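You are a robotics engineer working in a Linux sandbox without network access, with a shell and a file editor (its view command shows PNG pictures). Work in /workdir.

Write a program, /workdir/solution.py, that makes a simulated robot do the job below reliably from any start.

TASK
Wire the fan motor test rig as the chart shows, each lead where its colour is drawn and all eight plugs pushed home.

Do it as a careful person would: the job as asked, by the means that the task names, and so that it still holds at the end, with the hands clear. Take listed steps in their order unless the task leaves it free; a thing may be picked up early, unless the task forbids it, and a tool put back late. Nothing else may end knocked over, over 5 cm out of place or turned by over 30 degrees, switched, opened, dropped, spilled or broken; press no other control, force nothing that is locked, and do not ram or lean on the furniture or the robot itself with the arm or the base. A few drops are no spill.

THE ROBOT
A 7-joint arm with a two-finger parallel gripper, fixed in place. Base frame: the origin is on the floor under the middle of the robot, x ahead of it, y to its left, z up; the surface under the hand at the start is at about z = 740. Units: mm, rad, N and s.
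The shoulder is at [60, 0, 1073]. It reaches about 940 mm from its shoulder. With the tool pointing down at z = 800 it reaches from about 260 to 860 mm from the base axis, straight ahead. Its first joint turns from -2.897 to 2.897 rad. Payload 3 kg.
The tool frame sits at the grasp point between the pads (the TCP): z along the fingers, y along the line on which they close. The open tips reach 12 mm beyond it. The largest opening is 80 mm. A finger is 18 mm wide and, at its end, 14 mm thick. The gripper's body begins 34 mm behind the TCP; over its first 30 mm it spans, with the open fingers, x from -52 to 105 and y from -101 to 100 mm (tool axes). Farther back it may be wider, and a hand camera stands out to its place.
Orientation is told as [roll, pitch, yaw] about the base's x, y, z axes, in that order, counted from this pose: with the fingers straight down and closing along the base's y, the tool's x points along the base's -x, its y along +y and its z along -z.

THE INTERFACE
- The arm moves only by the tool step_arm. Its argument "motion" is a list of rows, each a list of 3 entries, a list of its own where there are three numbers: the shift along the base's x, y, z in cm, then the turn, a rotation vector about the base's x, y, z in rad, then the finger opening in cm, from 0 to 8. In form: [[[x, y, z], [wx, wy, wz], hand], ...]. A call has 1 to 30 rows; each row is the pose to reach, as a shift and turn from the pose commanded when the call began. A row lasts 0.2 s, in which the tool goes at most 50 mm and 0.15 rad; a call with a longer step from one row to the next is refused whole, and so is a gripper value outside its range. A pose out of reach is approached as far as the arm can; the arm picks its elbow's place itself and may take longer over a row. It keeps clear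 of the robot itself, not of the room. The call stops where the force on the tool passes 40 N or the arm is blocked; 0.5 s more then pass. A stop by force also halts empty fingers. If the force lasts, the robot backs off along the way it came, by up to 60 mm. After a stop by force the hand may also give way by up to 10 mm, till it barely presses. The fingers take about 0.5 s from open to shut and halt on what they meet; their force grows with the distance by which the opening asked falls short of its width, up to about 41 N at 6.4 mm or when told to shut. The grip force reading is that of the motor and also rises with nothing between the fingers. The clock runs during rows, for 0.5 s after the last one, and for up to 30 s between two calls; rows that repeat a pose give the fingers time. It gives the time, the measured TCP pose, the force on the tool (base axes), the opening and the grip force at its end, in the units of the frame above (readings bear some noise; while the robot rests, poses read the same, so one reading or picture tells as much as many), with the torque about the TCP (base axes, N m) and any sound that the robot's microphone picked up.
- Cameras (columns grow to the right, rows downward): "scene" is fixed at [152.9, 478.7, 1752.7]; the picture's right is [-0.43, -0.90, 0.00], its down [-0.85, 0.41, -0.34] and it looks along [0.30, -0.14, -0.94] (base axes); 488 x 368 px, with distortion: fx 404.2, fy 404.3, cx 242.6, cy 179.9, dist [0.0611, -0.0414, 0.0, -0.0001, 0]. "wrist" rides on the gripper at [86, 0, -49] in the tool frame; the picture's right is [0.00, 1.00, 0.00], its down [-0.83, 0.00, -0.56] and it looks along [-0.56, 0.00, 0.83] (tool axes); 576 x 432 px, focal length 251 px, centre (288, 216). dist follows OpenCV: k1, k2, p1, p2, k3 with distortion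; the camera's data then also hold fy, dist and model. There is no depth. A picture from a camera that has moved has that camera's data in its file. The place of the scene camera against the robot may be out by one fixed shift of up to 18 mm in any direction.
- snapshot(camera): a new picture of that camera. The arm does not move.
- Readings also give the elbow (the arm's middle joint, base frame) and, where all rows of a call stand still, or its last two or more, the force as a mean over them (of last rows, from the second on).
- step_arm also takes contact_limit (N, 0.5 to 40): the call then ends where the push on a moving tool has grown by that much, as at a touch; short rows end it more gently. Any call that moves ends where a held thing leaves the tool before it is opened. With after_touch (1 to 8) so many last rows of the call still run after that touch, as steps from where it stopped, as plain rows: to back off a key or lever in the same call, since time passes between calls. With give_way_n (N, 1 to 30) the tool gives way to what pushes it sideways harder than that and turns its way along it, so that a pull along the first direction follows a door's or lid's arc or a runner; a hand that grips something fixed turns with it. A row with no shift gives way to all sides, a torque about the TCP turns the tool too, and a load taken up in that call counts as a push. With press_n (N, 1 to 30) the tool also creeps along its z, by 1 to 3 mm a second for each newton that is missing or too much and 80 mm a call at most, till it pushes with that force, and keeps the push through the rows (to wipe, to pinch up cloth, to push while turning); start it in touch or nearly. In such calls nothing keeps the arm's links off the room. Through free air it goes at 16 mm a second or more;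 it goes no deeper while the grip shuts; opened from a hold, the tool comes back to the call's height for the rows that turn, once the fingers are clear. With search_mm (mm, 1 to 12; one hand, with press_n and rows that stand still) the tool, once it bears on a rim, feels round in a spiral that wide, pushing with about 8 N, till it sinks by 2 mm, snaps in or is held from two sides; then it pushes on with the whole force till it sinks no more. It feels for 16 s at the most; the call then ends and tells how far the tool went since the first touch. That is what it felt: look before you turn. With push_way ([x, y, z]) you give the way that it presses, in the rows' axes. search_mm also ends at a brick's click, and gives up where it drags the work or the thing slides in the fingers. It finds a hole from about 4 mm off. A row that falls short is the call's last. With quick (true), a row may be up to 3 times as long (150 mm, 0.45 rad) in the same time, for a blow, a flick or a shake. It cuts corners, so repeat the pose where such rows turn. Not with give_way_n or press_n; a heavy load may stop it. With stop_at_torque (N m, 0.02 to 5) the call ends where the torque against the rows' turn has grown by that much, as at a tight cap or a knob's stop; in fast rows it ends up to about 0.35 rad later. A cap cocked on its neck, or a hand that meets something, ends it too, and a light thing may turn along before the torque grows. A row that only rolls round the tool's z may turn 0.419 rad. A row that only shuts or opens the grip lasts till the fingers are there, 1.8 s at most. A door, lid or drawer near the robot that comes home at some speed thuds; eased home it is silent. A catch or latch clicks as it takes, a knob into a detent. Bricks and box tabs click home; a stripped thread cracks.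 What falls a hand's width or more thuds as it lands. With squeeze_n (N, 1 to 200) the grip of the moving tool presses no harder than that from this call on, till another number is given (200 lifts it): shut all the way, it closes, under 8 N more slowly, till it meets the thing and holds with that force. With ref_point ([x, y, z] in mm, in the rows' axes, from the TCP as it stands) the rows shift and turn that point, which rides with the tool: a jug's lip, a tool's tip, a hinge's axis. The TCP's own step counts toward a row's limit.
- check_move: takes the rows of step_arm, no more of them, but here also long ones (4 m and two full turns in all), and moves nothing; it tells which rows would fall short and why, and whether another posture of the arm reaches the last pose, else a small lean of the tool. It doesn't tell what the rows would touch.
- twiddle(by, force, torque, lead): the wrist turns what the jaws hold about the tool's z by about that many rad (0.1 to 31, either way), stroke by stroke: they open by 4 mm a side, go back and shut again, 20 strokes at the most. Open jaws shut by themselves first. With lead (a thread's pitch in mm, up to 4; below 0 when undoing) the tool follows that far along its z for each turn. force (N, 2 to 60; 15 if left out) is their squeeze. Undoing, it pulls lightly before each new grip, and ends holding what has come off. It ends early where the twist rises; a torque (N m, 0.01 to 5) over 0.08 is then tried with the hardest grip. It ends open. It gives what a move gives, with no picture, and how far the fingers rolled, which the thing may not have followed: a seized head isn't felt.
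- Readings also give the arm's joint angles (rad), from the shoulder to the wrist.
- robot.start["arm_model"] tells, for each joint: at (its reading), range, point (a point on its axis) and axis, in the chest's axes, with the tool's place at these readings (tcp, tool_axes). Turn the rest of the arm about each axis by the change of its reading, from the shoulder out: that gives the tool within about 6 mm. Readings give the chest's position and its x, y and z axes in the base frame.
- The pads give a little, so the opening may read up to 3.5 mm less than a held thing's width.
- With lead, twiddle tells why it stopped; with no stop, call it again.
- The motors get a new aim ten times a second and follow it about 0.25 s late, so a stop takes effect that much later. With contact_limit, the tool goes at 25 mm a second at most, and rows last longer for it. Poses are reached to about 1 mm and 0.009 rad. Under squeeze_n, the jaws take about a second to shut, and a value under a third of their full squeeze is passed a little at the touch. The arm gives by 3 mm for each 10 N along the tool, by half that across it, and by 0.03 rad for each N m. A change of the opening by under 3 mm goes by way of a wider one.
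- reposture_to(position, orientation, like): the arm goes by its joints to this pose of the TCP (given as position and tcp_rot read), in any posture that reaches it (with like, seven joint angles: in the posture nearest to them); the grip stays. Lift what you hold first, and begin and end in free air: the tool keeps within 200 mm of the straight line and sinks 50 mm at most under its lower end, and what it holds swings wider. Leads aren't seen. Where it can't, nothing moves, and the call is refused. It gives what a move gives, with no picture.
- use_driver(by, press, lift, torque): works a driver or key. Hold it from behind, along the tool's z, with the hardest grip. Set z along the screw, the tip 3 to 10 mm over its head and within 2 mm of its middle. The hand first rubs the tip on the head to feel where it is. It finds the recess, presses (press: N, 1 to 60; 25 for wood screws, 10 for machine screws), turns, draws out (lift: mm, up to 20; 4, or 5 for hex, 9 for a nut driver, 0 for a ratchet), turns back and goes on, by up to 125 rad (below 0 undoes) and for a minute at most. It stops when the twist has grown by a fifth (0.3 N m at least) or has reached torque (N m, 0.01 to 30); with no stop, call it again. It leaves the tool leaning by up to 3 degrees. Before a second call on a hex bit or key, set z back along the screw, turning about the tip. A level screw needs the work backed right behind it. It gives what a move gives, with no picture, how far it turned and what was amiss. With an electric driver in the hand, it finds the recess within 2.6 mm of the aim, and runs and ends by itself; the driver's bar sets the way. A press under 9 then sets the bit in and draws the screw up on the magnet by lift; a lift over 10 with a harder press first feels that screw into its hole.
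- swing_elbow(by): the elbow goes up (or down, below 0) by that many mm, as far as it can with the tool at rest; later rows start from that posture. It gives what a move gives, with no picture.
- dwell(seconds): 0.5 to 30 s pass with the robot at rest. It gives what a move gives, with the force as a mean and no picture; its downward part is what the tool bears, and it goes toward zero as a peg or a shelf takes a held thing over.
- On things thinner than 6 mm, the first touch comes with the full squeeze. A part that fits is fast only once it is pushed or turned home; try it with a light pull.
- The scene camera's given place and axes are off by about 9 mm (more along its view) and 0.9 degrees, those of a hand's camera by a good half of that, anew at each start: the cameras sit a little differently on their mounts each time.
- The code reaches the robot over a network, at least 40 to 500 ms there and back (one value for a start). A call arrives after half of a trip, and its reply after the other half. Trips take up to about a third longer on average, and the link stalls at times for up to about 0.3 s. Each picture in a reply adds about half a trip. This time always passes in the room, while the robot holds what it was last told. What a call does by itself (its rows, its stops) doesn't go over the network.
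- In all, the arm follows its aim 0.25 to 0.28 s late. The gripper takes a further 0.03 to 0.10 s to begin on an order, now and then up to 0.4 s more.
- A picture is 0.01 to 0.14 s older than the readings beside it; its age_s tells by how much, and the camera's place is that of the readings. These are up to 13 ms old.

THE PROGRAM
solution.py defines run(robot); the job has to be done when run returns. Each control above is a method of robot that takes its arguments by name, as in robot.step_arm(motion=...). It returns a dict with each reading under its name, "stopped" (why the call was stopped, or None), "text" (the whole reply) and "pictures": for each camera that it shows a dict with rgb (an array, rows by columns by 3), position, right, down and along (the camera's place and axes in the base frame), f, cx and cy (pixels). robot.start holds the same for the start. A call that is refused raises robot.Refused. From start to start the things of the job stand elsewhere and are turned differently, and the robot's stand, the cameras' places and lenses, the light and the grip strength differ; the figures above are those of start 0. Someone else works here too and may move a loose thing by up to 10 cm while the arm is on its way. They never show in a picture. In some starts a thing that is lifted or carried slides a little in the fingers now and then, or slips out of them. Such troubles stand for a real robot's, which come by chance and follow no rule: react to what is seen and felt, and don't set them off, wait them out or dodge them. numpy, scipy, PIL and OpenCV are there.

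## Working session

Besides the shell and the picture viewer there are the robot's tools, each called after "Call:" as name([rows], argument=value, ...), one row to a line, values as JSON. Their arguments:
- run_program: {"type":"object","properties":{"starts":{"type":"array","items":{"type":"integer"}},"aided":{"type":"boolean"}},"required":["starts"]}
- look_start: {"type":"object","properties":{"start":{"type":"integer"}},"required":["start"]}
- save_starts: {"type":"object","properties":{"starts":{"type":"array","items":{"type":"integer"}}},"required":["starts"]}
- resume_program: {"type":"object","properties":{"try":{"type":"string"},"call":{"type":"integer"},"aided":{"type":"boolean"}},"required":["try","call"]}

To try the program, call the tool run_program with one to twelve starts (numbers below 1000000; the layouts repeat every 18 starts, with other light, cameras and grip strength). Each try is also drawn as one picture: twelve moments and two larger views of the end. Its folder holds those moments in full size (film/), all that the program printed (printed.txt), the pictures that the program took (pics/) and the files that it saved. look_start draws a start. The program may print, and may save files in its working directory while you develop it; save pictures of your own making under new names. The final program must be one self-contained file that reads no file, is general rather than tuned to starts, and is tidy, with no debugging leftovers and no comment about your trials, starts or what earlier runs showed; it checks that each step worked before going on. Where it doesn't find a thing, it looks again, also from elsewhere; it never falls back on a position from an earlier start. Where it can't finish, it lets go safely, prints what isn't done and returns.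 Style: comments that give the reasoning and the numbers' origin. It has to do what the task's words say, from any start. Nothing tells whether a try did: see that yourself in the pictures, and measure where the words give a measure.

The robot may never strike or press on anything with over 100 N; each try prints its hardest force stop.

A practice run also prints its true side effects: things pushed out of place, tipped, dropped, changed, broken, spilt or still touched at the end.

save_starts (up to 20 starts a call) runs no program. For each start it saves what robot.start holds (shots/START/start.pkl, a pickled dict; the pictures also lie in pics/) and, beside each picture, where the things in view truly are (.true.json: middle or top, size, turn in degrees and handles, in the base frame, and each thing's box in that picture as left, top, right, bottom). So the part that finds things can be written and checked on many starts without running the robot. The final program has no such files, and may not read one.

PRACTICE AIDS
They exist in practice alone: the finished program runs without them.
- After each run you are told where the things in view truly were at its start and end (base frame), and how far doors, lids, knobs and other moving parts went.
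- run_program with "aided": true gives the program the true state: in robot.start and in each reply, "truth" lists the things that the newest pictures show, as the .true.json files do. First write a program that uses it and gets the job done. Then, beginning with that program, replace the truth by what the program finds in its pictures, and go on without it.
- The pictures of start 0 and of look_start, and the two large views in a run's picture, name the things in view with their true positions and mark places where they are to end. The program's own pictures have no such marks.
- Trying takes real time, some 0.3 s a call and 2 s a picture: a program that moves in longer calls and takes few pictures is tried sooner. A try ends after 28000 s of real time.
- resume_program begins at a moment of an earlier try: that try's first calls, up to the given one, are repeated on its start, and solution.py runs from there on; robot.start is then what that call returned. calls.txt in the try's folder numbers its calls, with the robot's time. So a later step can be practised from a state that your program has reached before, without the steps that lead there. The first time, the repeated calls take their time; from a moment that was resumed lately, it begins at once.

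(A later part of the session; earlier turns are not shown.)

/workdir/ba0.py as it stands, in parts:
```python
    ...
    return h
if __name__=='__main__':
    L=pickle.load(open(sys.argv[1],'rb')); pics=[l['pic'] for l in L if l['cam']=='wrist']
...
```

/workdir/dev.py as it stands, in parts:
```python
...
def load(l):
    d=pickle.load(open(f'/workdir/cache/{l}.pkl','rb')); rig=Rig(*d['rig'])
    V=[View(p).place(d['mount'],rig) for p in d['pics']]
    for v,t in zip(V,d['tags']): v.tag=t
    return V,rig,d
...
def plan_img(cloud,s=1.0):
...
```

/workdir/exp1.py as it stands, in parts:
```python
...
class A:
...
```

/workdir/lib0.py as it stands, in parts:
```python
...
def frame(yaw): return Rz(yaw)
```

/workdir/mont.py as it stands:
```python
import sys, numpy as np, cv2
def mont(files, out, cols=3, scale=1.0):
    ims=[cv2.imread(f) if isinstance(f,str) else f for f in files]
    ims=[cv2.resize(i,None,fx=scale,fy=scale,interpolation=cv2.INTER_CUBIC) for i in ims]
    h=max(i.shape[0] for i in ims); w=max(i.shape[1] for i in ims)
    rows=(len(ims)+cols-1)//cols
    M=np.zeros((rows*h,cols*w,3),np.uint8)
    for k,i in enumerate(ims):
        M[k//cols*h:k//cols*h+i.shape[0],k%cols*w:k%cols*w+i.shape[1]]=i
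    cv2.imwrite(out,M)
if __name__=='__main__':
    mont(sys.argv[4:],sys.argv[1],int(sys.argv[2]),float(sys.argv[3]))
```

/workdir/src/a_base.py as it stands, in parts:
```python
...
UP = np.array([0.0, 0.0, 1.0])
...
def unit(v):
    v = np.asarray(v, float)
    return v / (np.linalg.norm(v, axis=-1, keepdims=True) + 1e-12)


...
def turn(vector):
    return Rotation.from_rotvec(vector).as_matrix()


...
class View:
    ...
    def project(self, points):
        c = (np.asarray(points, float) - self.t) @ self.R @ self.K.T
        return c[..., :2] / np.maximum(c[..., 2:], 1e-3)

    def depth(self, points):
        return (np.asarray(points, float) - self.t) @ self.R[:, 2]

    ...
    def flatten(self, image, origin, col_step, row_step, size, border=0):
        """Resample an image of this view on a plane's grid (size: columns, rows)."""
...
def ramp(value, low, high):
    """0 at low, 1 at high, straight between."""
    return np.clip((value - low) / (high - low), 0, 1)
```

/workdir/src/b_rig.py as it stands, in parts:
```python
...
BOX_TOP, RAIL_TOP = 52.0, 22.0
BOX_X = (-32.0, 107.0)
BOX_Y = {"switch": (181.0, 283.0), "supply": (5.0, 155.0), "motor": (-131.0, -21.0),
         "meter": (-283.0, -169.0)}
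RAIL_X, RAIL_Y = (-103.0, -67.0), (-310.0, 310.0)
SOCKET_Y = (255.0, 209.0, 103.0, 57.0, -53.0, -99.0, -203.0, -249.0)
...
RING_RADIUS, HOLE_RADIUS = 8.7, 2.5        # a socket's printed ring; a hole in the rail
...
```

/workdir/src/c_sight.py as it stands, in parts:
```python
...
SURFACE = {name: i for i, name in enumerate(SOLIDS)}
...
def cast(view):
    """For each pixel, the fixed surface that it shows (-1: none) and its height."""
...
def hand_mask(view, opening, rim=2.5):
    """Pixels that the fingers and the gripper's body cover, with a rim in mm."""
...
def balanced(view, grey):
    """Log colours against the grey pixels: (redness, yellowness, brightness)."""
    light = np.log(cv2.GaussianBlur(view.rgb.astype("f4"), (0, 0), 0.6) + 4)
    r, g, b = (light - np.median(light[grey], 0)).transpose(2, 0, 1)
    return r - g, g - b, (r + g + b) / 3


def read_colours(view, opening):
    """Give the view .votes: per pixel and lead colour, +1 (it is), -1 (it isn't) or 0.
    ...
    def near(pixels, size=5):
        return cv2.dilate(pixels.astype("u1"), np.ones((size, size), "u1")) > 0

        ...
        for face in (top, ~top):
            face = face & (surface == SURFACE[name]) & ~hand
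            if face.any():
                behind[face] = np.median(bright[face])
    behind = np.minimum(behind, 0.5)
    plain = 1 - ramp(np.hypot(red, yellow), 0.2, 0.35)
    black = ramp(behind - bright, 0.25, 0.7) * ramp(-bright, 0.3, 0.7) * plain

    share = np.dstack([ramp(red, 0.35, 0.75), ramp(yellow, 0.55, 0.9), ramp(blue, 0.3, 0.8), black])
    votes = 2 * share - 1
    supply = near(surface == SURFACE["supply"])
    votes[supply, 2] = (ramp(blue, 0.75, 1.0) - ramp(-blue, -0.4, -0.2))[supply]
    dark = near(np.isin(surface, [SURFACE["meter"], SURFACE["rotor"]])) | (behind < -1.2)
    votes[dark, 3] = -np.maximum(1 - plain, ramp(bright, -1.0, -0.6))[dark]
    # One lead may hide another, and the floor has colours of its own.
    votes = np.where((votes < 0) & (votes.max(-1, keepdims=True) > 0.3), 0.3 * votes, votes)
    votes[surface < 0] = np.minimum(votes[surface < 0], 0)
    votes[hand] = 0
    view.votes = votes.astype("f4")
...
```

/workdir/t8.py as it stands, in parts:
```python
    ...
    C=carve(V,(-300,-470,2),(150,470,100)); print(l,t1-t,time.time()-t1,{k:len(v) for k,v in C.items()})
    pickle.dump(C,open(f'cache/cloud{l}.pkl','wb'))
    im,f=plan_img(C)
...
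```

View /workdir/v/m.png

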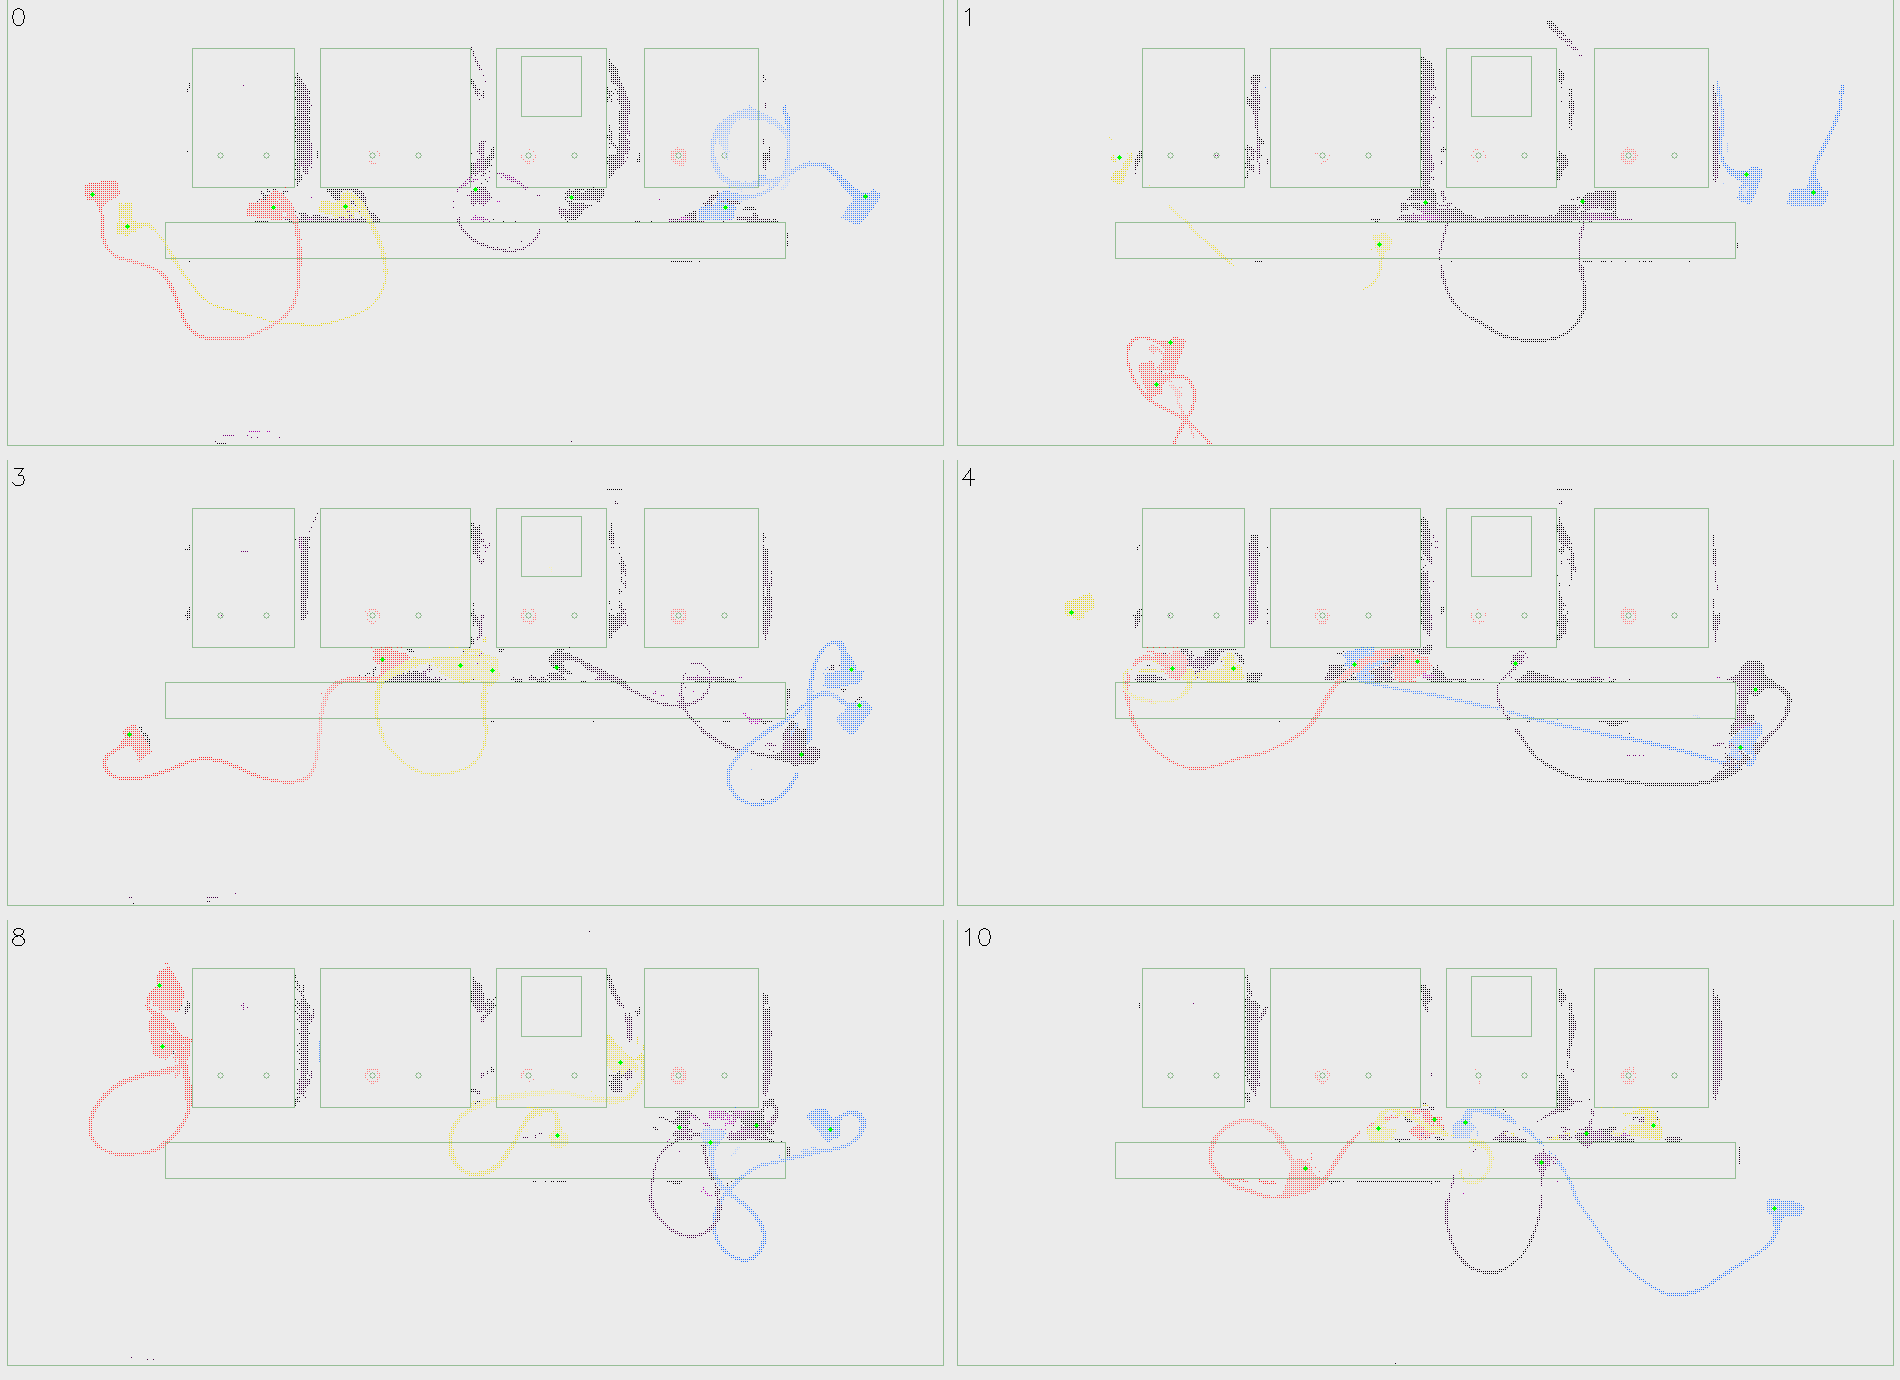

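```bash
cd /workdir && python - <<'EOF'
s=open('src/c_sight.py').read()
old=s[s.index('    share = np.dstack'):s.index('    supply = near(')]
new='''    wood = 0.35 * near(surface == SURFACE["rail"], 7)
    share = np.dstack([ramp(red, 0.35, 0.75),
                       ramp(yellow - wood, 0.15, 0.55) * ramp(red, -0.1, 0.0) * ramp(yellow - red, 0.0, 0.2),
                       ramp(blue, 0.3, 0.8), black])
    votes = 2 * share - 1
'''
s=s.replace(old,new); open('src/c_sight.py','w').write(s)
EOF
cat > t9.py <<'EOF'
from dev import *
ims=[]
for a in sys.argv[2:]:
    l,k=map(int,a.split(':')); V,rig,d=load(l); v=read_colours(V[k],80); c=int(sys.argv[1])
    ims+=[(255*(v.rgb[...,::-1]/255.)**0.7).astype('u1'),cv2.cvtColor((127+127*v.votes[...,c]).astype('u1'),cv2.COLOR_GRAY2BGR)]
mont(ims,'v/m.png',4,0.85)
EOF
python t9.py 3 1:11 1:3 14:2 14:13 16:3 16:11 10:3 10:11
```

```text
(no output)
```

View /workdir/v/m.png

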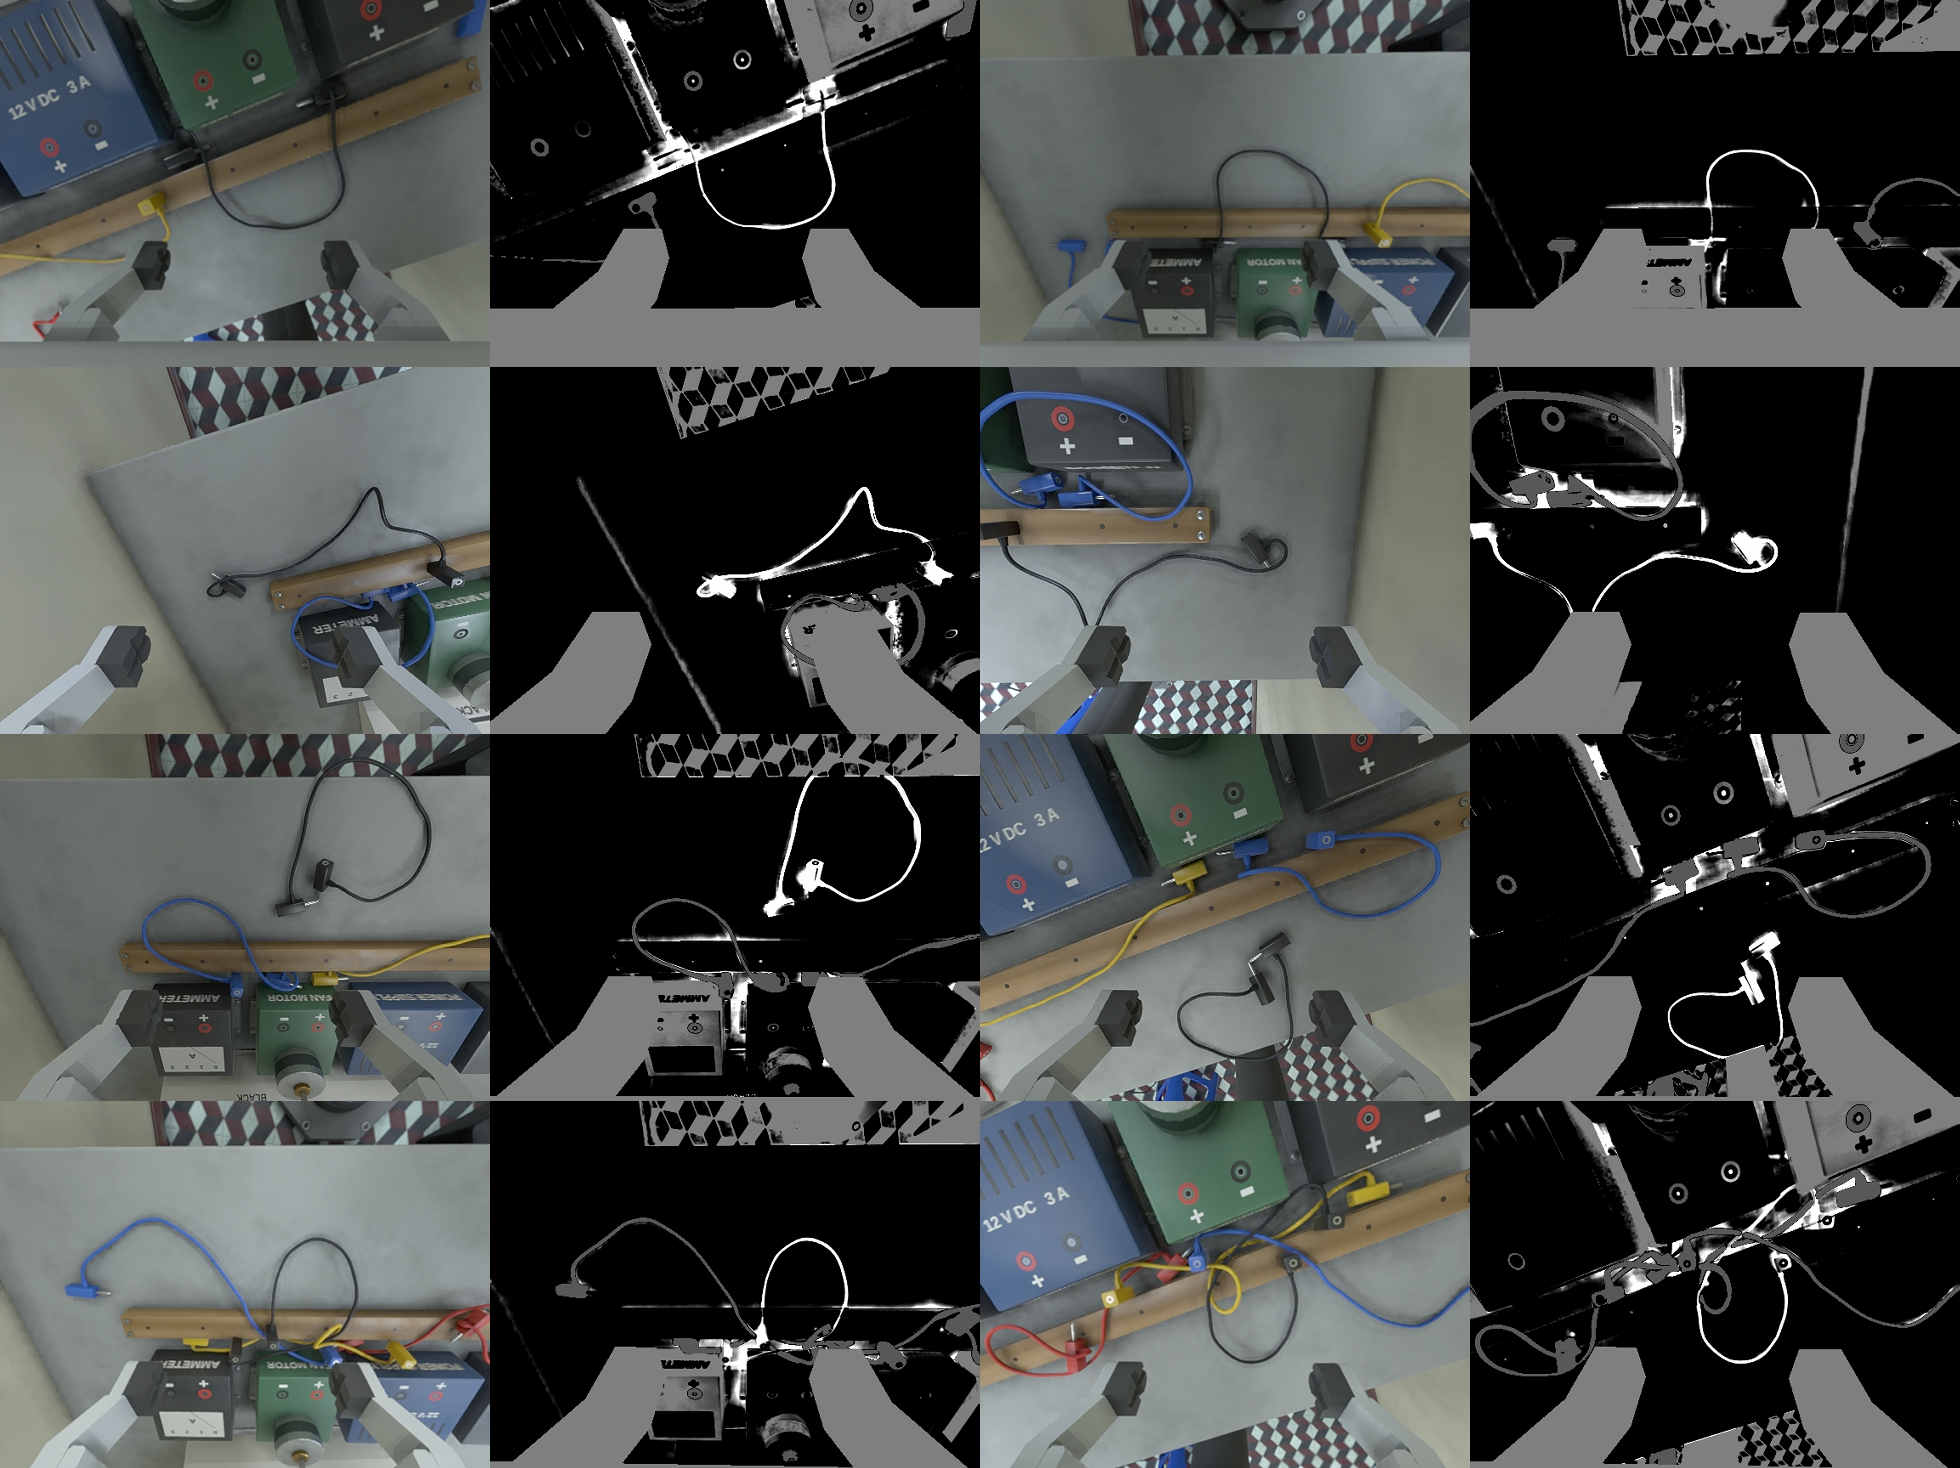

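```bash
cd /workdir && cat > t10.py <<'EOF'
from dev import *
acc=np.zeros((230,470)); cnt=acc.copy(); A=[]
for l in range(0,18):
    V,rig,d=load(l)
    for v in V[2:14]:
        su,h=cast(v); tb=(su==0)&~hand_mask(v,80); r,y,b=balanced(v,tb)
        ok=cv2.erode(tb.astype('u1'),np.ones((3,3)))>0
        f=v.flatten(np.where(ok,b,np.nan).astype('f4'),np.array([-300,-470,0.]),[0,2,0],[2,0,0],(470,230),border=np.nan)
        A.append(f.astype('f2'))
M=np.nanmedian(np.array(A),0).astype('f4')
print('rail front/gap',[(x,round(float(np.nanmean(M[(x+300)//2,100:370])),2)) for x in (-200,-160,-140,-130,-120,-114,-110,-106,-64,-60,-56,-50,-44,-40,-36)])
print('y at x=30',[(y,round(float(np.nanmean(M[150:190,(y+470)//2])),2)) for y in (-466,-460,-450,-430,-400,-350,-320,-310,-300,-294,-288,-164,-156,-150,-142,-136,-16,-8,0,160,168,176,288,294,300,310,330,380)])
cv2.imwrite('v/m.png',cv2.resize(np.nan_to_num(np.clip(170+M*100,0,255)).astype('u1')[::-1,::-1],None,fx=3,fy=3))
EOF
python t10.py 2>/dev/null
```

```text
rail front/gap [(-200, 0.03), (-160, 0.0), (-140, -0.03), (-130, -0.08), (-120, -0.16), (-114, -0.24), (-110, -0.35), (-106, -0.51), (-64, -0.94), (-60, -0.83), (-56, -0.78), (-50, -0.69), (-44, -0.67), (-40, -0.67), (-36, -0.74)]
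y at x=30 [(-466, -0.4), (-460, -0.4), (-450, -0.33), (-430, -0.2), (-400, -0.2), (-350, -0.17), (-320, -0.27), (-310, -0.4), (-300, -0.62), (-294, -0.91), (-288, -0.99), (-164, -0.88), (-156, -1.1), (-150, -1.18), (-142, -1.25), (-136, -1.18), (-16, -0.91), (-8, -1.2), (0, -1.28), (160, -0.54), (168, -1.14), (176, -1.09), (288, -0.26), (294, -0.26), (300, -0.19), (310, -0.13), (330, -0.01), (380, 0.1)]
```

View /workdir/v/m.png

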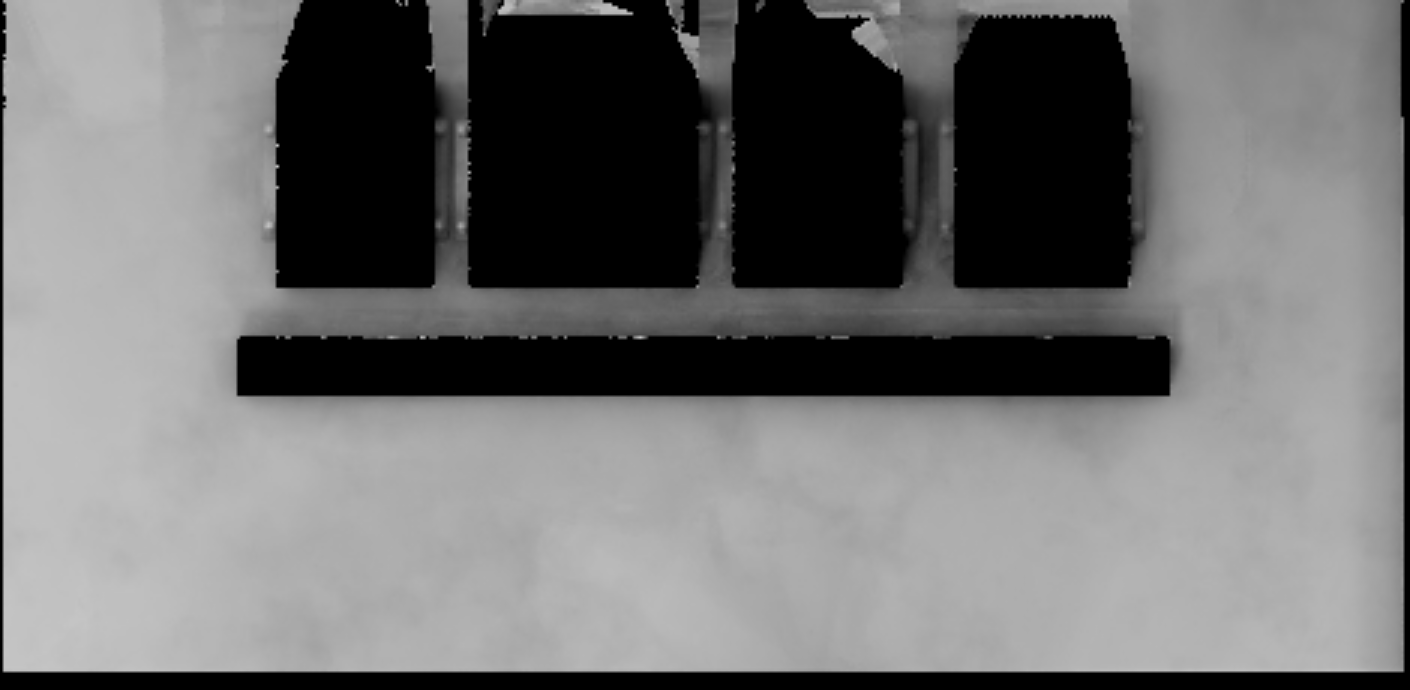

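```bash
cd /workdir && cat > src/c_sight.py <<'EOF'
# What stands fixed on the table, as boxes (x, y and z ranges) in the rig's frame.
TABLE_X, TABLE_Y = (-290.0, 330.0), (-468.0, 468.0)
SOLIDS = {"table": (TABLE_X, TABLE_Y, (-30.0, 0.0)),
          "rail": (RAIL_X, RAIL_Y, (0.0, RAIL_TOP)),
          **{name: (BOX_X, ys, (0.0, BOX_TOP)) for name, ys in BOX_Y.items()},
          "rotor": ((39.0, 99.0), (-106.0, -46.0), (BOX_TOP, 95.0))}
SURFACE = {name: i for i, name in enumerate(SOLIDS)}
COLOURS = ("red", "yellow", "blue", "black")
CELL = 2.0                                 # the grid for carving: half a cable's thickness


def cast(view):
    """For each pixel, the fixed surface that it shows (-1: none) and the point on it."""
    cols, rows = np.meshgrid(np.arange(view.size[0]), np.arange(view.size[1]))
    rays = view.rays(np.dstack([cols, rows])).astype("f4").transpose(2, 0, 1).copy()
    step = 1 / np.where(np.abs(rays) < 1e-6, np.float32(1e-6), rays)
    nearest, surface = np.full(cols.shape, 1e4, "f4"), np.full(cols.shape, -1, "i1")
    for index, box in enumerate(SOLIDS.values()):
        a, b = ((np.array(box)[:, k] - view.t).astype("f4")[:, None, None] * step for k in (0, 1))
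        enter, leave = np.minimum(a, b).max(0), np.maximum(a, b).min(0)
        hit = (enter < leave) & (enter > 0) & (enter < nearest)
        nearest[hit], surface[hit] = enter[hit], index
    return surface, view.t.astype("f4")[:, None, None] + nearest * rays


def hand_mask(view, opening, rim=2.0):
    """Pixels that the fingers and the gripper's body cover, with a rim in mm."""
    # Sections through a finger (z, inner y, outer y), from its outline in pictures.
    sections = ((12 + rim, 0, 14), (-9, 0, 14), (-28, 10, 25), (-45, 10, 27))
    blocks = [[(x, side * (opening / 2 + y), z) for z, inner, outer in pair
               for y in (inner - rim, outer + rim) for x in (-9 - rim, 9 + rim)]
              for pair in zip(sections, sections[1:]) for side in (-1, 1)]
    blocks.append([(x, y, z) for x in (-35, 25) for y in (-101, 101) for z in (-34, -44)])
    mask = np.zeros(view.size[::-1], np.uint8)
    for block in blocks:
        pixels = view.project(np.array(block) @ view.tool_R.T + view.tool_p)
        cv2.fillConvexPoly(mask, cv2.convexHull(np.round(pixels).astype(np.int32)), 1)
    return mask > 0


def shade(x, y):
    """How much darker (in log units) the table is near the rail, the boxes and the wall."""
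    total = 0.3 * np.exp(-np.abs(y - TABLE_Y[0]) / 15)
    for name in ("rail", *BOX_Y):
        (x0, x1), (y0, y1), _ = SOLIDS[name]
        away = np.hypot(x - np.clip(x, x0, x1), y - np.clip(y, y0, y1))
        total = total + (0.6 * np.exp(-away / 13) if name == "rail" else 0.85 * np.exp(-away / 28))
    return total


def balanced(view, grey):
    """Log colours against the grey pixels: (redness, yellowness, brightness)."""
    light = np.log(cv2.GaussianBlur(view.rgb.astype("f4"), (0, 0), 0.6) + 4)
    r, g, b = (light - np.median(light[grey], 0)).transpose(2, 0, 1)
    return r - g, g - b, (r + g + b) / 3


def grown(pixels, size=5):
    return cv2.dilate(pixels.astype("u1"), np.ones((size, size), "u1")) > 0


def read_colours(view, opening):
    """Give the view, per pixel and lead colour, .tint (0 to about 1) and .votes (-1 to 1).

    Against the grey table, (redness, yellowness) is about (1.25, 0.1) for the red
    lead, (0.2, 1.6) for the yellow, (-0.55, -0.75) for the blue, (0.25, 0.35) for
    the rail and (-0.2, -0.35) for the supply; the limits lie between these. The
    black lead is darker than the table by about 1.6."""
    surface, (x, y, view.floor) = cast(view)
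    view.hand = hand_mask(view, opening)
    table = (surface == SURFACE["table"]) & ~view.hand
    red, yellow, bright = balanced(view, table if table.sum() > 2000 else ~view.hand)
    blue = -red - yellow

    # Black is what is darker than the face behind it. The table is lit unevenly,
    # so its own brightness is taken from a window wider than a plug.
    window = np.ones((int(45 * view.K[0, 0] / view.t[2]) // 2 * 2 + 1,) * 2, "u1")
    inner, shaded = table & ~grown(~table), shade(x, y)
    behind = cv2.dilate(np.where(inner, cv2.blur(bright, (3, 3)) + shaded, -3).astype("f4"), window)
    behind = cv2.erode(np.where(inner, behind, 3).astype("f4"), window)
    behind = np.minimum(behind, 0.5) - shaded
    for name, box in list(SOLIDS.items())[1:]:
        top = view.floor > box[2][1] - 0.01
        for face in (top, ~top):
            face = face & (surface == SURFACE[name]) & ~view.hand
            if face.any():
                behind[face] = np.median(bright[face])
    behind[surface < 0] = 0
    plain = 1 - ramp(np.hypot(red, yellow), 0.2, 0.35)
    darker = (behind - bright) * ramp(-bright, 0.3, 0.6) * plain
    yellow = (yellow - 0.35 * grown(surface == SURFACE["rail"], 7)) * ramp(red, -0.1, 0) * ramp(yellow - red, 0, 0.2)

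    tints = np.dstack([red, yellow, blue, darker])
    view.tint = np.clip(tints / [1.0, 1.0, 1.1, 1.2], 0, 1).astype("f4")
    votes = 2 * ramp(tints, np.array([0.35, 0.15, 0.3, 0.2], "f4"), np.array([0.75, 0.55, 0.8, 0.7], "f4")) - 1
    supply = grown(surface == SURFACE["supply"])
    votes[supply, 2] = (ramp(blue, 0.75, 1.0) - ramp(-blue, -0.4, -0.2))[supply]
    dark = grown(np.isin(surface, [SURFACE["meter"], SURFACE["rotor"]])) | (behind < -1.1)
    votes[dark, 3] = -np.maximum(1 - plain, ramp(bright, -1.0, -0.6))[dark]
    # One lead may hide another; the floor and the sockets' rings have colours of their own.
    votes = np.where((votes < 0) & (votes.max(-1, keepdims=True) > 0.3), 0.3 * votes, votes)
    rings = (np.abs(view.floor - BOX_TOP) < 0.1) & (np.abs(x) < RING_RADIUS + 2)
    rings[rings] = np.hypot(x[rings], np.abs(y[rings, None] - SOCKET_Y).min(1)) < RING_RADIUS + 2
    votes[surface < 0] = np.minimum(votes[surface < 0], 0)
    votes[rings] = np.minimum(votes[rings], [0, 1, 1, 0])
    votes[view.hand] = 0
    view.votes = votes.astype("f4")
    return view


def carve(views, low, high):
    """Points (a CELL apart, between two corners) that the views agree are of each colour."""
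    xs, ys, zs = (np.arange(a, b, CELL) for a, b in zip(low, high))
    found = [[] for _ in COLOURS]
    for z in zs:
        yes = np.zeros((len(ys), len(xs), len(COLOURS)), "f4")
        net = yes.copy()
        for view in views:
            plane = (np.array([xs[0], ys[0], z]), [CELL, 0, 0], [0, CELL, 0], (len(xs), len(ys)))
            votes = view.flatten(view.votes, *plane)
            votes[view.flatten(view.floor, *plane) > z] = 0
            yes += np.maximum(votes, 0)
            net += votes
        # Two views fix a point; a vote against counts thrice, but less for black,
        # whose gloss often looks grey.
        agreed = yes + (net - yes) * np.array([3, 3, 3, 1.7], "f4") > 1.6
        for k, points in enumerate(found):
            rows, cols = np.nonzero(agreed[..., k])
            points.append(np.column_stack([xs[cols], ys[rows], np.full(len(rows), z)]))
    return {colour: np.concatenate(points) for colour, points in zip(COLOURS, found)}
EOF
cat > src/d_plug.py <<'EOF'
# A plug, measured in close pictures: a square body with the pin at one end. Its frame
# has the origin in the body's middle, x towards the pin and y towards the side
# where the cable leaves.
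HALF = np.array([17.0, 7.0, 7.0])
EDGE_RADIUS = 1.5
PIN_LENGTH, PIN_RADIUS = 18.0, 2.0
SLEEVE_X, SLEEVE_LENGTH = 6.0, 9.0         # the cable's stiff sleeve


class Plug:
    def __init__(self, colour, centre, R, quality=1.0):
        self.colour, self.centre, self.R, self.quality = colour, np.asarray(centre, float), R, quality

    def at(self, *local):
        return self.centre + np.stack(np.broadcast_arrays(*local), -1) @ self.R.T

    @property
    def axis(self):
        return self.R[:, 0]

    @property
    def tip(self):
        return self.at(HALF[0] + PIN_LENGTH, 0, 0)

    def holds(self, points, rim):
        return (np.abs((points - self.centre) @ self.R) < HALF + rim).all(-1)


def sample(image, pixels, border=0):
    """Values of an image at pixels (any shape, then column and row)."""
    flat = pixels.reshape(-1, pixels.shape[-2], 2).astype("f4")
    out = cv2.remap(image, flat, None, cv2.INTER_LINEAR, borderValue=(border,) * 4)
    return out.reshape(pixels.shape[:-1] + image.shape[2:])


def body_edges():
    """Points on the twelve edges of the body, with the normals of the two faces at each."""
    rows, eye, core = [], np.eye(3), HALF - EDGE_RADIUS
    for along, count in enumerate((8, 3, 3)):
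        i, j = (along + 1) % 3, (along + 2) % 3
        for a, b in ((1, 1), (1, -1), (-1, 1), (-1, -1)):
            rows += [(core * (a * eye[i] + b * eye[j] + s * eye[along]), a * eye[i], b * eye[j])
                     for s in (np.arange(count) + 0.5) / count * 2 - 1]
    return np.array(rows).transpose(1, 0, 2)


EDGES = body_edges()


def outline(plug, eye):
    """Points on the body's outline as seen from the eye, and their outward directions."""
    points, one, two = plug.at(*EDGES[0].T), EDGES[1] @ plug.R.T, EDGES[2] @ plug.R.T
    rays = points - eye
    rim = (rays * one).sum(1) * (rays * two).sum(1) < 0
    out = unit(np.cross(np.cross(one, two), rays))
    out *= np.sign((out * (one + two)).sum(1))[:, None]
    return (points + EDGE_RADIUS * out)[rim], out[rim]


def in_sight(view, points):
    pixels = view.project(points)
    inside = ((pixels > 4) & (pixels < np.array(view.size) - 5)).all(-1) & (view.depth(points) > 20)
    cols, rows = np.where(inside[..., None], pixels, 0).astype(int).T
    return inside & ~view.hand[rows, cols].T & (view.floor[rows, cols].T < points[..., 2] + 1)


def find_steps(view, tint, points, out, reach):
    """Along each outward line, where the tint falls off (mm), and how plainly (0..1)."""
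    along = np.arange(-reach - 1.5, reach + 1.6, 0.25)
    line = sample(tint, view.project(points[:, None] + along[:, None] * out[:, None]))
    fall = -ndimage.gaussian_filter1d(line, 2.0, axis=1, order=1)
    drop = line[:, :-12] - line[:, 12:]
    best = np.argmax(fall[:, 6:-6] * np.maximum(drop, 0) * np.exp(-0.5 * (along[6:-6] / reach) ** 2), 1) + 6
    k = np.arange(len(points))
    a, b, c = fall[k, best - 1], fall[k, best], fall[k, best + 1]
    shift = np.clip(0.5 * (a - c) / np.minimum(a - 2 * b + c, -1e-6), -1, 1)
    return along[best] + 0.25 * shift, ramp(drop[k, best - 6], 0.1, 0.4)


def fit_plug(plug, views):
    """Move the plug until its outline lies on the colour's edges in all views."""
    tints = [np.ascontiguousarray(view.tint[..., COLOURS.index(plug.colour)]) for view in views]
    for reach in (5.0, 4.0, 4.0, 3.0, 3.0, 2.0, 2.0, 2.0):
        rows = []
        for view, tint in zip(views, tints):
            points, out = outline(plug, view.t)
            seen = in_sight(view, points)
            if seen.sum() > 3:
                points, out = points[seen], out[seen]
                miss, plain = find_steps(view, tint, points, out, reach)
                # Blur makes the tint spread by about a third of a pixel.
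                pixel = view.depth(plug.centre) / view.K[0, 0]
                rows.append(np.column_stack([out, np.cross(points - plug.centre, out) / 10, miss - 0.3 * pixel,
                                             plain, np.full(len(out), 1 / (0.5 + pixel))]))
        if len(rows) < 2:
            return Plug(plug.colour, plug.centre, plug.R, 0.0)
        rows = np.concatenate(rows)
        J, (miss, plain, sharp) = rows[:, :6], rows[:, 6:].T
        step = np.zeros(6)
        for _ in range(3):
            weight = plain * sharp ** 2 / (1 + ((miss - J @ step) / (0.3 * reach)) ** 2)
            step = np.linalg.solve(J.T * weight @ J + 0.1 * np.eye(6), J.T @ (weight * miss))
        plug = Plug(plug.colour, plug.centre + step[:3], turn(step[3:] / 10) @ plug.R)
    plug.quality = np.average(plain * np.exp(-0.5 * ((miss - J @ step) * sharp / 0.6) ** 2), weights=sharp)
    return plug


def votes_for(views, colour, points):
    """The mean vote at each point, over the views that see it."""
    seen = np.array([in_sight(view, points) for view in views])
    votes = np.array([sample(view.votes, view.project(points))[..., COLOURS.index(colour)] for view in views])
    return (votes * seen).sum(0) / np.maximum(seen.sum(0), 1)


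def pin_shows(plug, views):
    """How much brighter or darker than the ground beside it the pin's place looks."""
    contrast = []
    spine = plug.at(HALF[0] + np.arange(5.0, PIN_LENGTH - 1), 0, 0)
    for view in views:
        across = np.cross(plug.axis, unit(plug.centre - view.t))
        if in_sight(view, spine).all() and np.linalg.norm(across) > 0.6:
            grid = spine[:, None] + np.array([-4.5, -1.2, 0, 1.2, 4.5])[:, None] * unit(across)
            light = np.log(sample(view.rgb, view.project(grid)).mean(-1) + 8.0)
            beyond = light[:, 1:4] - np.clip(light[:, 1:4], *np.sort(light[:, [0, 4]], 1).T[..., None])
            tinted = sample(view.tint, view.project(spine))[:, :3].max(1) > 0.3
            contrast.append(np.median(np.abs(beyond).max(1) * ~tinted))
    return np.mean(contrast) if contrast else 0.0


def orient(plug, views):
    """Tell the pin's end and the cable's side, which the bare body doesn't show."""
    scores = []
    for flip in (0, np.pi):
        R = plug.R @ turn([0, flip, 0])
        pin = min(pin_shows(Plug(plug.colour, plug.centre, R), views), 0.3)
        for quarter in range(4):
            trial = Plug(plug.colour, plug.centre, R @ turn([quarter * np.pi / 2, 0, 0]), plug.quality)
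            # The sleeve is there, and the same place nearer the tail is bare.
            sleeve, bare = votes_for(views, plug.colour, trial.at(
                np.array([[SLEEVE_X], [-SLEEVE_X]]), HALF[1] + np.arange(4.0, SLEEVE_LENGTH + 4), 0)).mean(1)
            scores.append((sleeve - 0.5 * bare + 3 * pin, flip, trial))
    score, flip, best = max(scores, key=lambda s: s[0])
    best.sure = score - max(s[0] for s in scores if s[1] != flip)
    return best


def spread_directions(count):
    """Directions spread evenly over the upper half of a sphere."""
    z, angle = (np.arange(count) + 0.5) / count, np.arange(count) * np.pi * (3 - np.sqrt(5))
    return np.column_stack([np.sqrt(1 - z * z) * np.cos(angle), np.sqrt(1 - z * z) * np.sin(angle), z])


def frame_along(axis):
    side = unit(np.cross(UP if abs(axis[2]) < 0.9 else [1, 0, 0], axis))
    return np.column_stack([axis, side, np.cross(axis, side)])


def find_plugs(colour, points, views):
    """Plugs among the carved points of one colour, the best first."""
    if len(points) < 100:
        return []
    low = points.min(0) - 16 * CELL
    cells = np.round((points - low) / CELL).astype(int)
    grid = np.zeros(cells.max(0) + 17, "f4")
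    grid[tuple(cells.T)] = 1
    grid = ndimage.uniform_filter(grid, 5)          # about the cube that fits into a body
    thick = grid[tuple(cells.T)]
    frames = [frame_along(axis) for axis in spread_directions(120)]
    spines = np.array([R[:, 0] for R in frames])[:, None] * np.linspace(-13, 13, 7)[:, None]
    seeds = points[(thick > 0.5) & (cells % 2 == 0).all(1)]
    if not len(seeds):
        return []
    filled = grid[tuple(np.round((seeds[:, None, None] + spines - low) / CELL).astype(int).T)].mean(0).T
    # The carved hull is too full above a plug, so of two equal places the lower wins.
    filled -= 0.002 * seeds[:, 2:]
    plugs = []
    for _ in range(10):
        seed, way = np.unravel_index(np.argmax(filled), filled.shape)
        if filled[seed, way] < 0.4:
            break
        close = sorted(views, key=lambda view: np.linalg.norm(view.t - seeds[seed]))
        close = [view for view in close if in_sight(view, seeds[[seed]])[0]][:7]
        plug = max((fit_plug(Plug(colour, seeds[seed], frames[way] @ turn([roll, 0, 0])), close)
                    for roll in (0, np.pi / 4)), key=lambda p: p.quality)
        plugs.append((plug, close))
        alike = np.abs(spines[:, -1] @ frames[way][:, 0]) > 13 * np.cos(0.6)
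        filled[np.ix_(np.linalg.norm(seeds - seeds[seed], axis=1) < 9, alike)] = 0
        if plug.quality > 0.5:
            filled[plug.holds(seeds, 4.0)] = 0
    kept = []
    for plug, close in sorted(plugs, key=lambda p: -p[0].quality):
        spine = plug.at(np.linspace(-13, 13, 7), 0, 0)
        if plug.quality > 0.2 and not any(other.holds(spine, 2.0).any() for other in kept):
            kept.append(orient(plug, close))
    return kept
EOF
cat > t11.py <<'EOF'
from dev import *
import multiprocessing as mp
cv2.setNumThreads(1)
def one(l):
    V,rig,d=load(l); V=V[2:14]; out=[]
    t=time.time(); [read_colours(v,80) for v in V]; t1=time.time()
    C=carve(V,(-300,-470,2),(150,470,100)); t2=time.time()
    P={c:find_plugs(c,C[c],V) for c in COLOURS}; t3=time.time()
    im,f=plan_img(C)
    for c in COLOURS:
        T=[((np.array(o['centre'])-[*rig.t[:2],740])@rig.R,o['tilt']) for o in d['T'] if o['name'].startswith(c)]
        used=set(); s=''
        for p in P[c]:
            b=p.at(9,4.5,0); k=int(np.argmin([np.linalg.norm(b-x) for x,_ in T])); e=np.linalg.norm(b-T[k][0]); tilt=np.degrees(np.arccos(-p.axis[2]))
            if e<20 and k not in used: used.add(k); s+=' [%d,%d t%d q%.2f s%.1f e%.1f dt%d]'%(*T[k][0][:2],T[k][1],p.quality,p.sure,e,tilt-T[k][1])
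            else: s+=' FALSE(%d,%d,%d q%.2f)'%(*p.centre,p.quality)
            if p.quality>.3:
                cv2.line(im,tuple(f(p.at(-17,0,0)).astype(int)),tuple(f(p.tip).astype(int)),(0,160,0),2); cv2.line(im,tuple(f(p.at(6,0,0)).astype(int)),tuple(f(p.at(6,16,0)).astype(int)),(0,160,0),2)
        for k in range(len(T)):
            if k not in used: s+=' MISS(%d,%d t%d)'%(*T[k][0][:2],T[k][1])
        out.append(f'{l} {c[:3]}'+s)
    cv2.putText(im,str(l),(10,25),0,.8,(0,0,0))
    pickle.dump((C,[(p.colour,p.centre,p.R,p.quality,p.sure) for c in P for p in P[c]]),open(f'cache/cloud{l}.pkl','wb'))
    return '\n'.join(out),im,(t1-t,t2-t1,t3-t2)
if __name__=='__main__':
    ls=list(map(int,sys.argv[1].split(','))) if sys.argv[1]!='all' else range(18)
    with mp.Pool(2) as pool: R=pool.map(one,ls)
    for r in R: print(r[0])
    print(np.mean([r[2] for r in R],0))
    for k in range(0,len(R),6): mont([r[1] for r in R[k:k+6]],f'v/m{k//6 or ""}.png',2,1)
EOF
OMP_NUM_THREADS=1 OPENBLAS_NUM_THREADS=1 python t11.py 0,1,2,3,10,16
```

```text
0 red [-39,382 t90 q0.83 s2.0 e2.5 dt-1] [-52,201 t91 q0.76 s1.8 e1.1 dt0]
0 yel [-71,347 t90 q0.78 s1.4 e1.0 dt0] [-51,129 t90 q0.74 s1.9 e1.2 dt1]
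0 blu [-52,-250 t90 q0.78 s1.8 e1.0 dt0] [-41,-390 t90 q0.76 s1.3 e1.9 dt-2]
0 bla FALSE(58,-152,13 q0.49) [-42,-96 t90 q0.47 s1.6 e3.1 dt5] [-34,0 t14 q0.37 s0.3 e6.1 dt2] FALSE(-56,-90,8 q0.36)
1 red [-187,254 t90 q0.68 s2.2 e1.3 dt-2] [-229,268 t90 q0.68 s0.0 e18.6 dt-5]
1 yel [-2,305 t90 q0.71 s1.6 e2.0 dt-7] [-89,45 t0 q0.63 s1.2 e2.9 dt5]
1 blu [-37,-388 t90 q0.77 s1.0 e3.3 dt0] [-19,-321 t90 q0.73 s1.7 e2.1 dt-4]
1 bla FALSE(-58,-127,13 q0.52) FALSE(-59,-80,10 q0.43) [-47,0 t75 q0.36 s0.2 e6.4 dt27] FALSE(-48,-180,2 q0.32) MISS(-46,-157 t90)
2 red [-58,216 t9 q0.73 s0.8 e0.6 dt0] [-16,167 t0 q0.59 s0.5 e4.9 dt4] FALSE(-49,172,27 q0.25)
2 yel [-46,-205 t90 q0.62 s1.0 e6.0 dt0] [-88,114 t0 q0.59 s0.4 e3.3 dt4] FALSE(-59,-209,15 q0.28)
2 blu [-58,-373 t90 q0.80 s2.0 e3.1 dt-1] [-45,-423 t70 q0.76 s0.7 e3.9 dt0]
2 bla FALSE(-61,-231,1 q0.62) [-54,-330 t90 q0.55 s1.2 e5.2 dt11] FALSE(-55,-340,3 q0.54) FALSE(-47,-162,9 q0.31) MISS(-32,-151 t91)
3 red [-119,345 t90 q0.74 s1.9 e2.4 dt2] [-44,92 t90 q0.63 s1.2 e1.7 dt0]
3 yel [-50,14 t24 q0.56 s0.2 e2.5 dt3] [-55,-17 t16 q0.52 s0.1 e17.5 dt151]
3 blu [-90,-384 t90 q0.78 s1.0 e2.4 dt0] [-54,-376 t90 q0.68 s0.9 e2.6 dt0]
3 bla [-139,-326 t104 q0.47 s0.8 e4.3 dt-1] MISS(-52,-81 t90)
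10 red [-93,119 t84 q0.53 s1.1 e1.8 dt1] [-44,-9 t90 q0.48 s0.4 e6.7 dt-31]
10 yel [-50,-228 t90 q0.71 s1.2 e3.4 dt5] [-53,46 t4 q0.67 s0.4 e2.0 dt0]
10 blu [-133,-349 t90 q0.67 s2.2 e3.1 dt0] [-47,-40 t7 q0.57 s0.6 e2.7 dt0]
10 bla [-58,-161 t1 q0.43 s0.3 e18.0 dt124] [-87,-116 t0 q0.37 s0.7 e11.0 dt171]
16 red [-192,360 t78 q0.70 s2.0 e1.1 dt-1] [-142,322 t90 q0.70 s1.8 e2.0 dt2]
16 yel [-46,-27 t90 q0.73 s1.4 e2.9 dt0] [-51,339 t90 q0.67 s2.2 e2.1 dt5]
16 blu [-58,-167 t7 q0.64 s0.8 e2.2 dt0] [-43,-94 t99 q0.60 s1.6 e1.0 dt1] FALSE(-52,-99,21 q0.26)
16 bla FALSE(37,-149,-4 q0.75) [-158,-87 t90 q0.56 s1.9 e1.9 dt3] [-183,-59 t65 q0.54 s1.0 e1.4 dt-3] FALSE(-172,-90,-2 q0.30)
[1.22 3.02 1.75]
```

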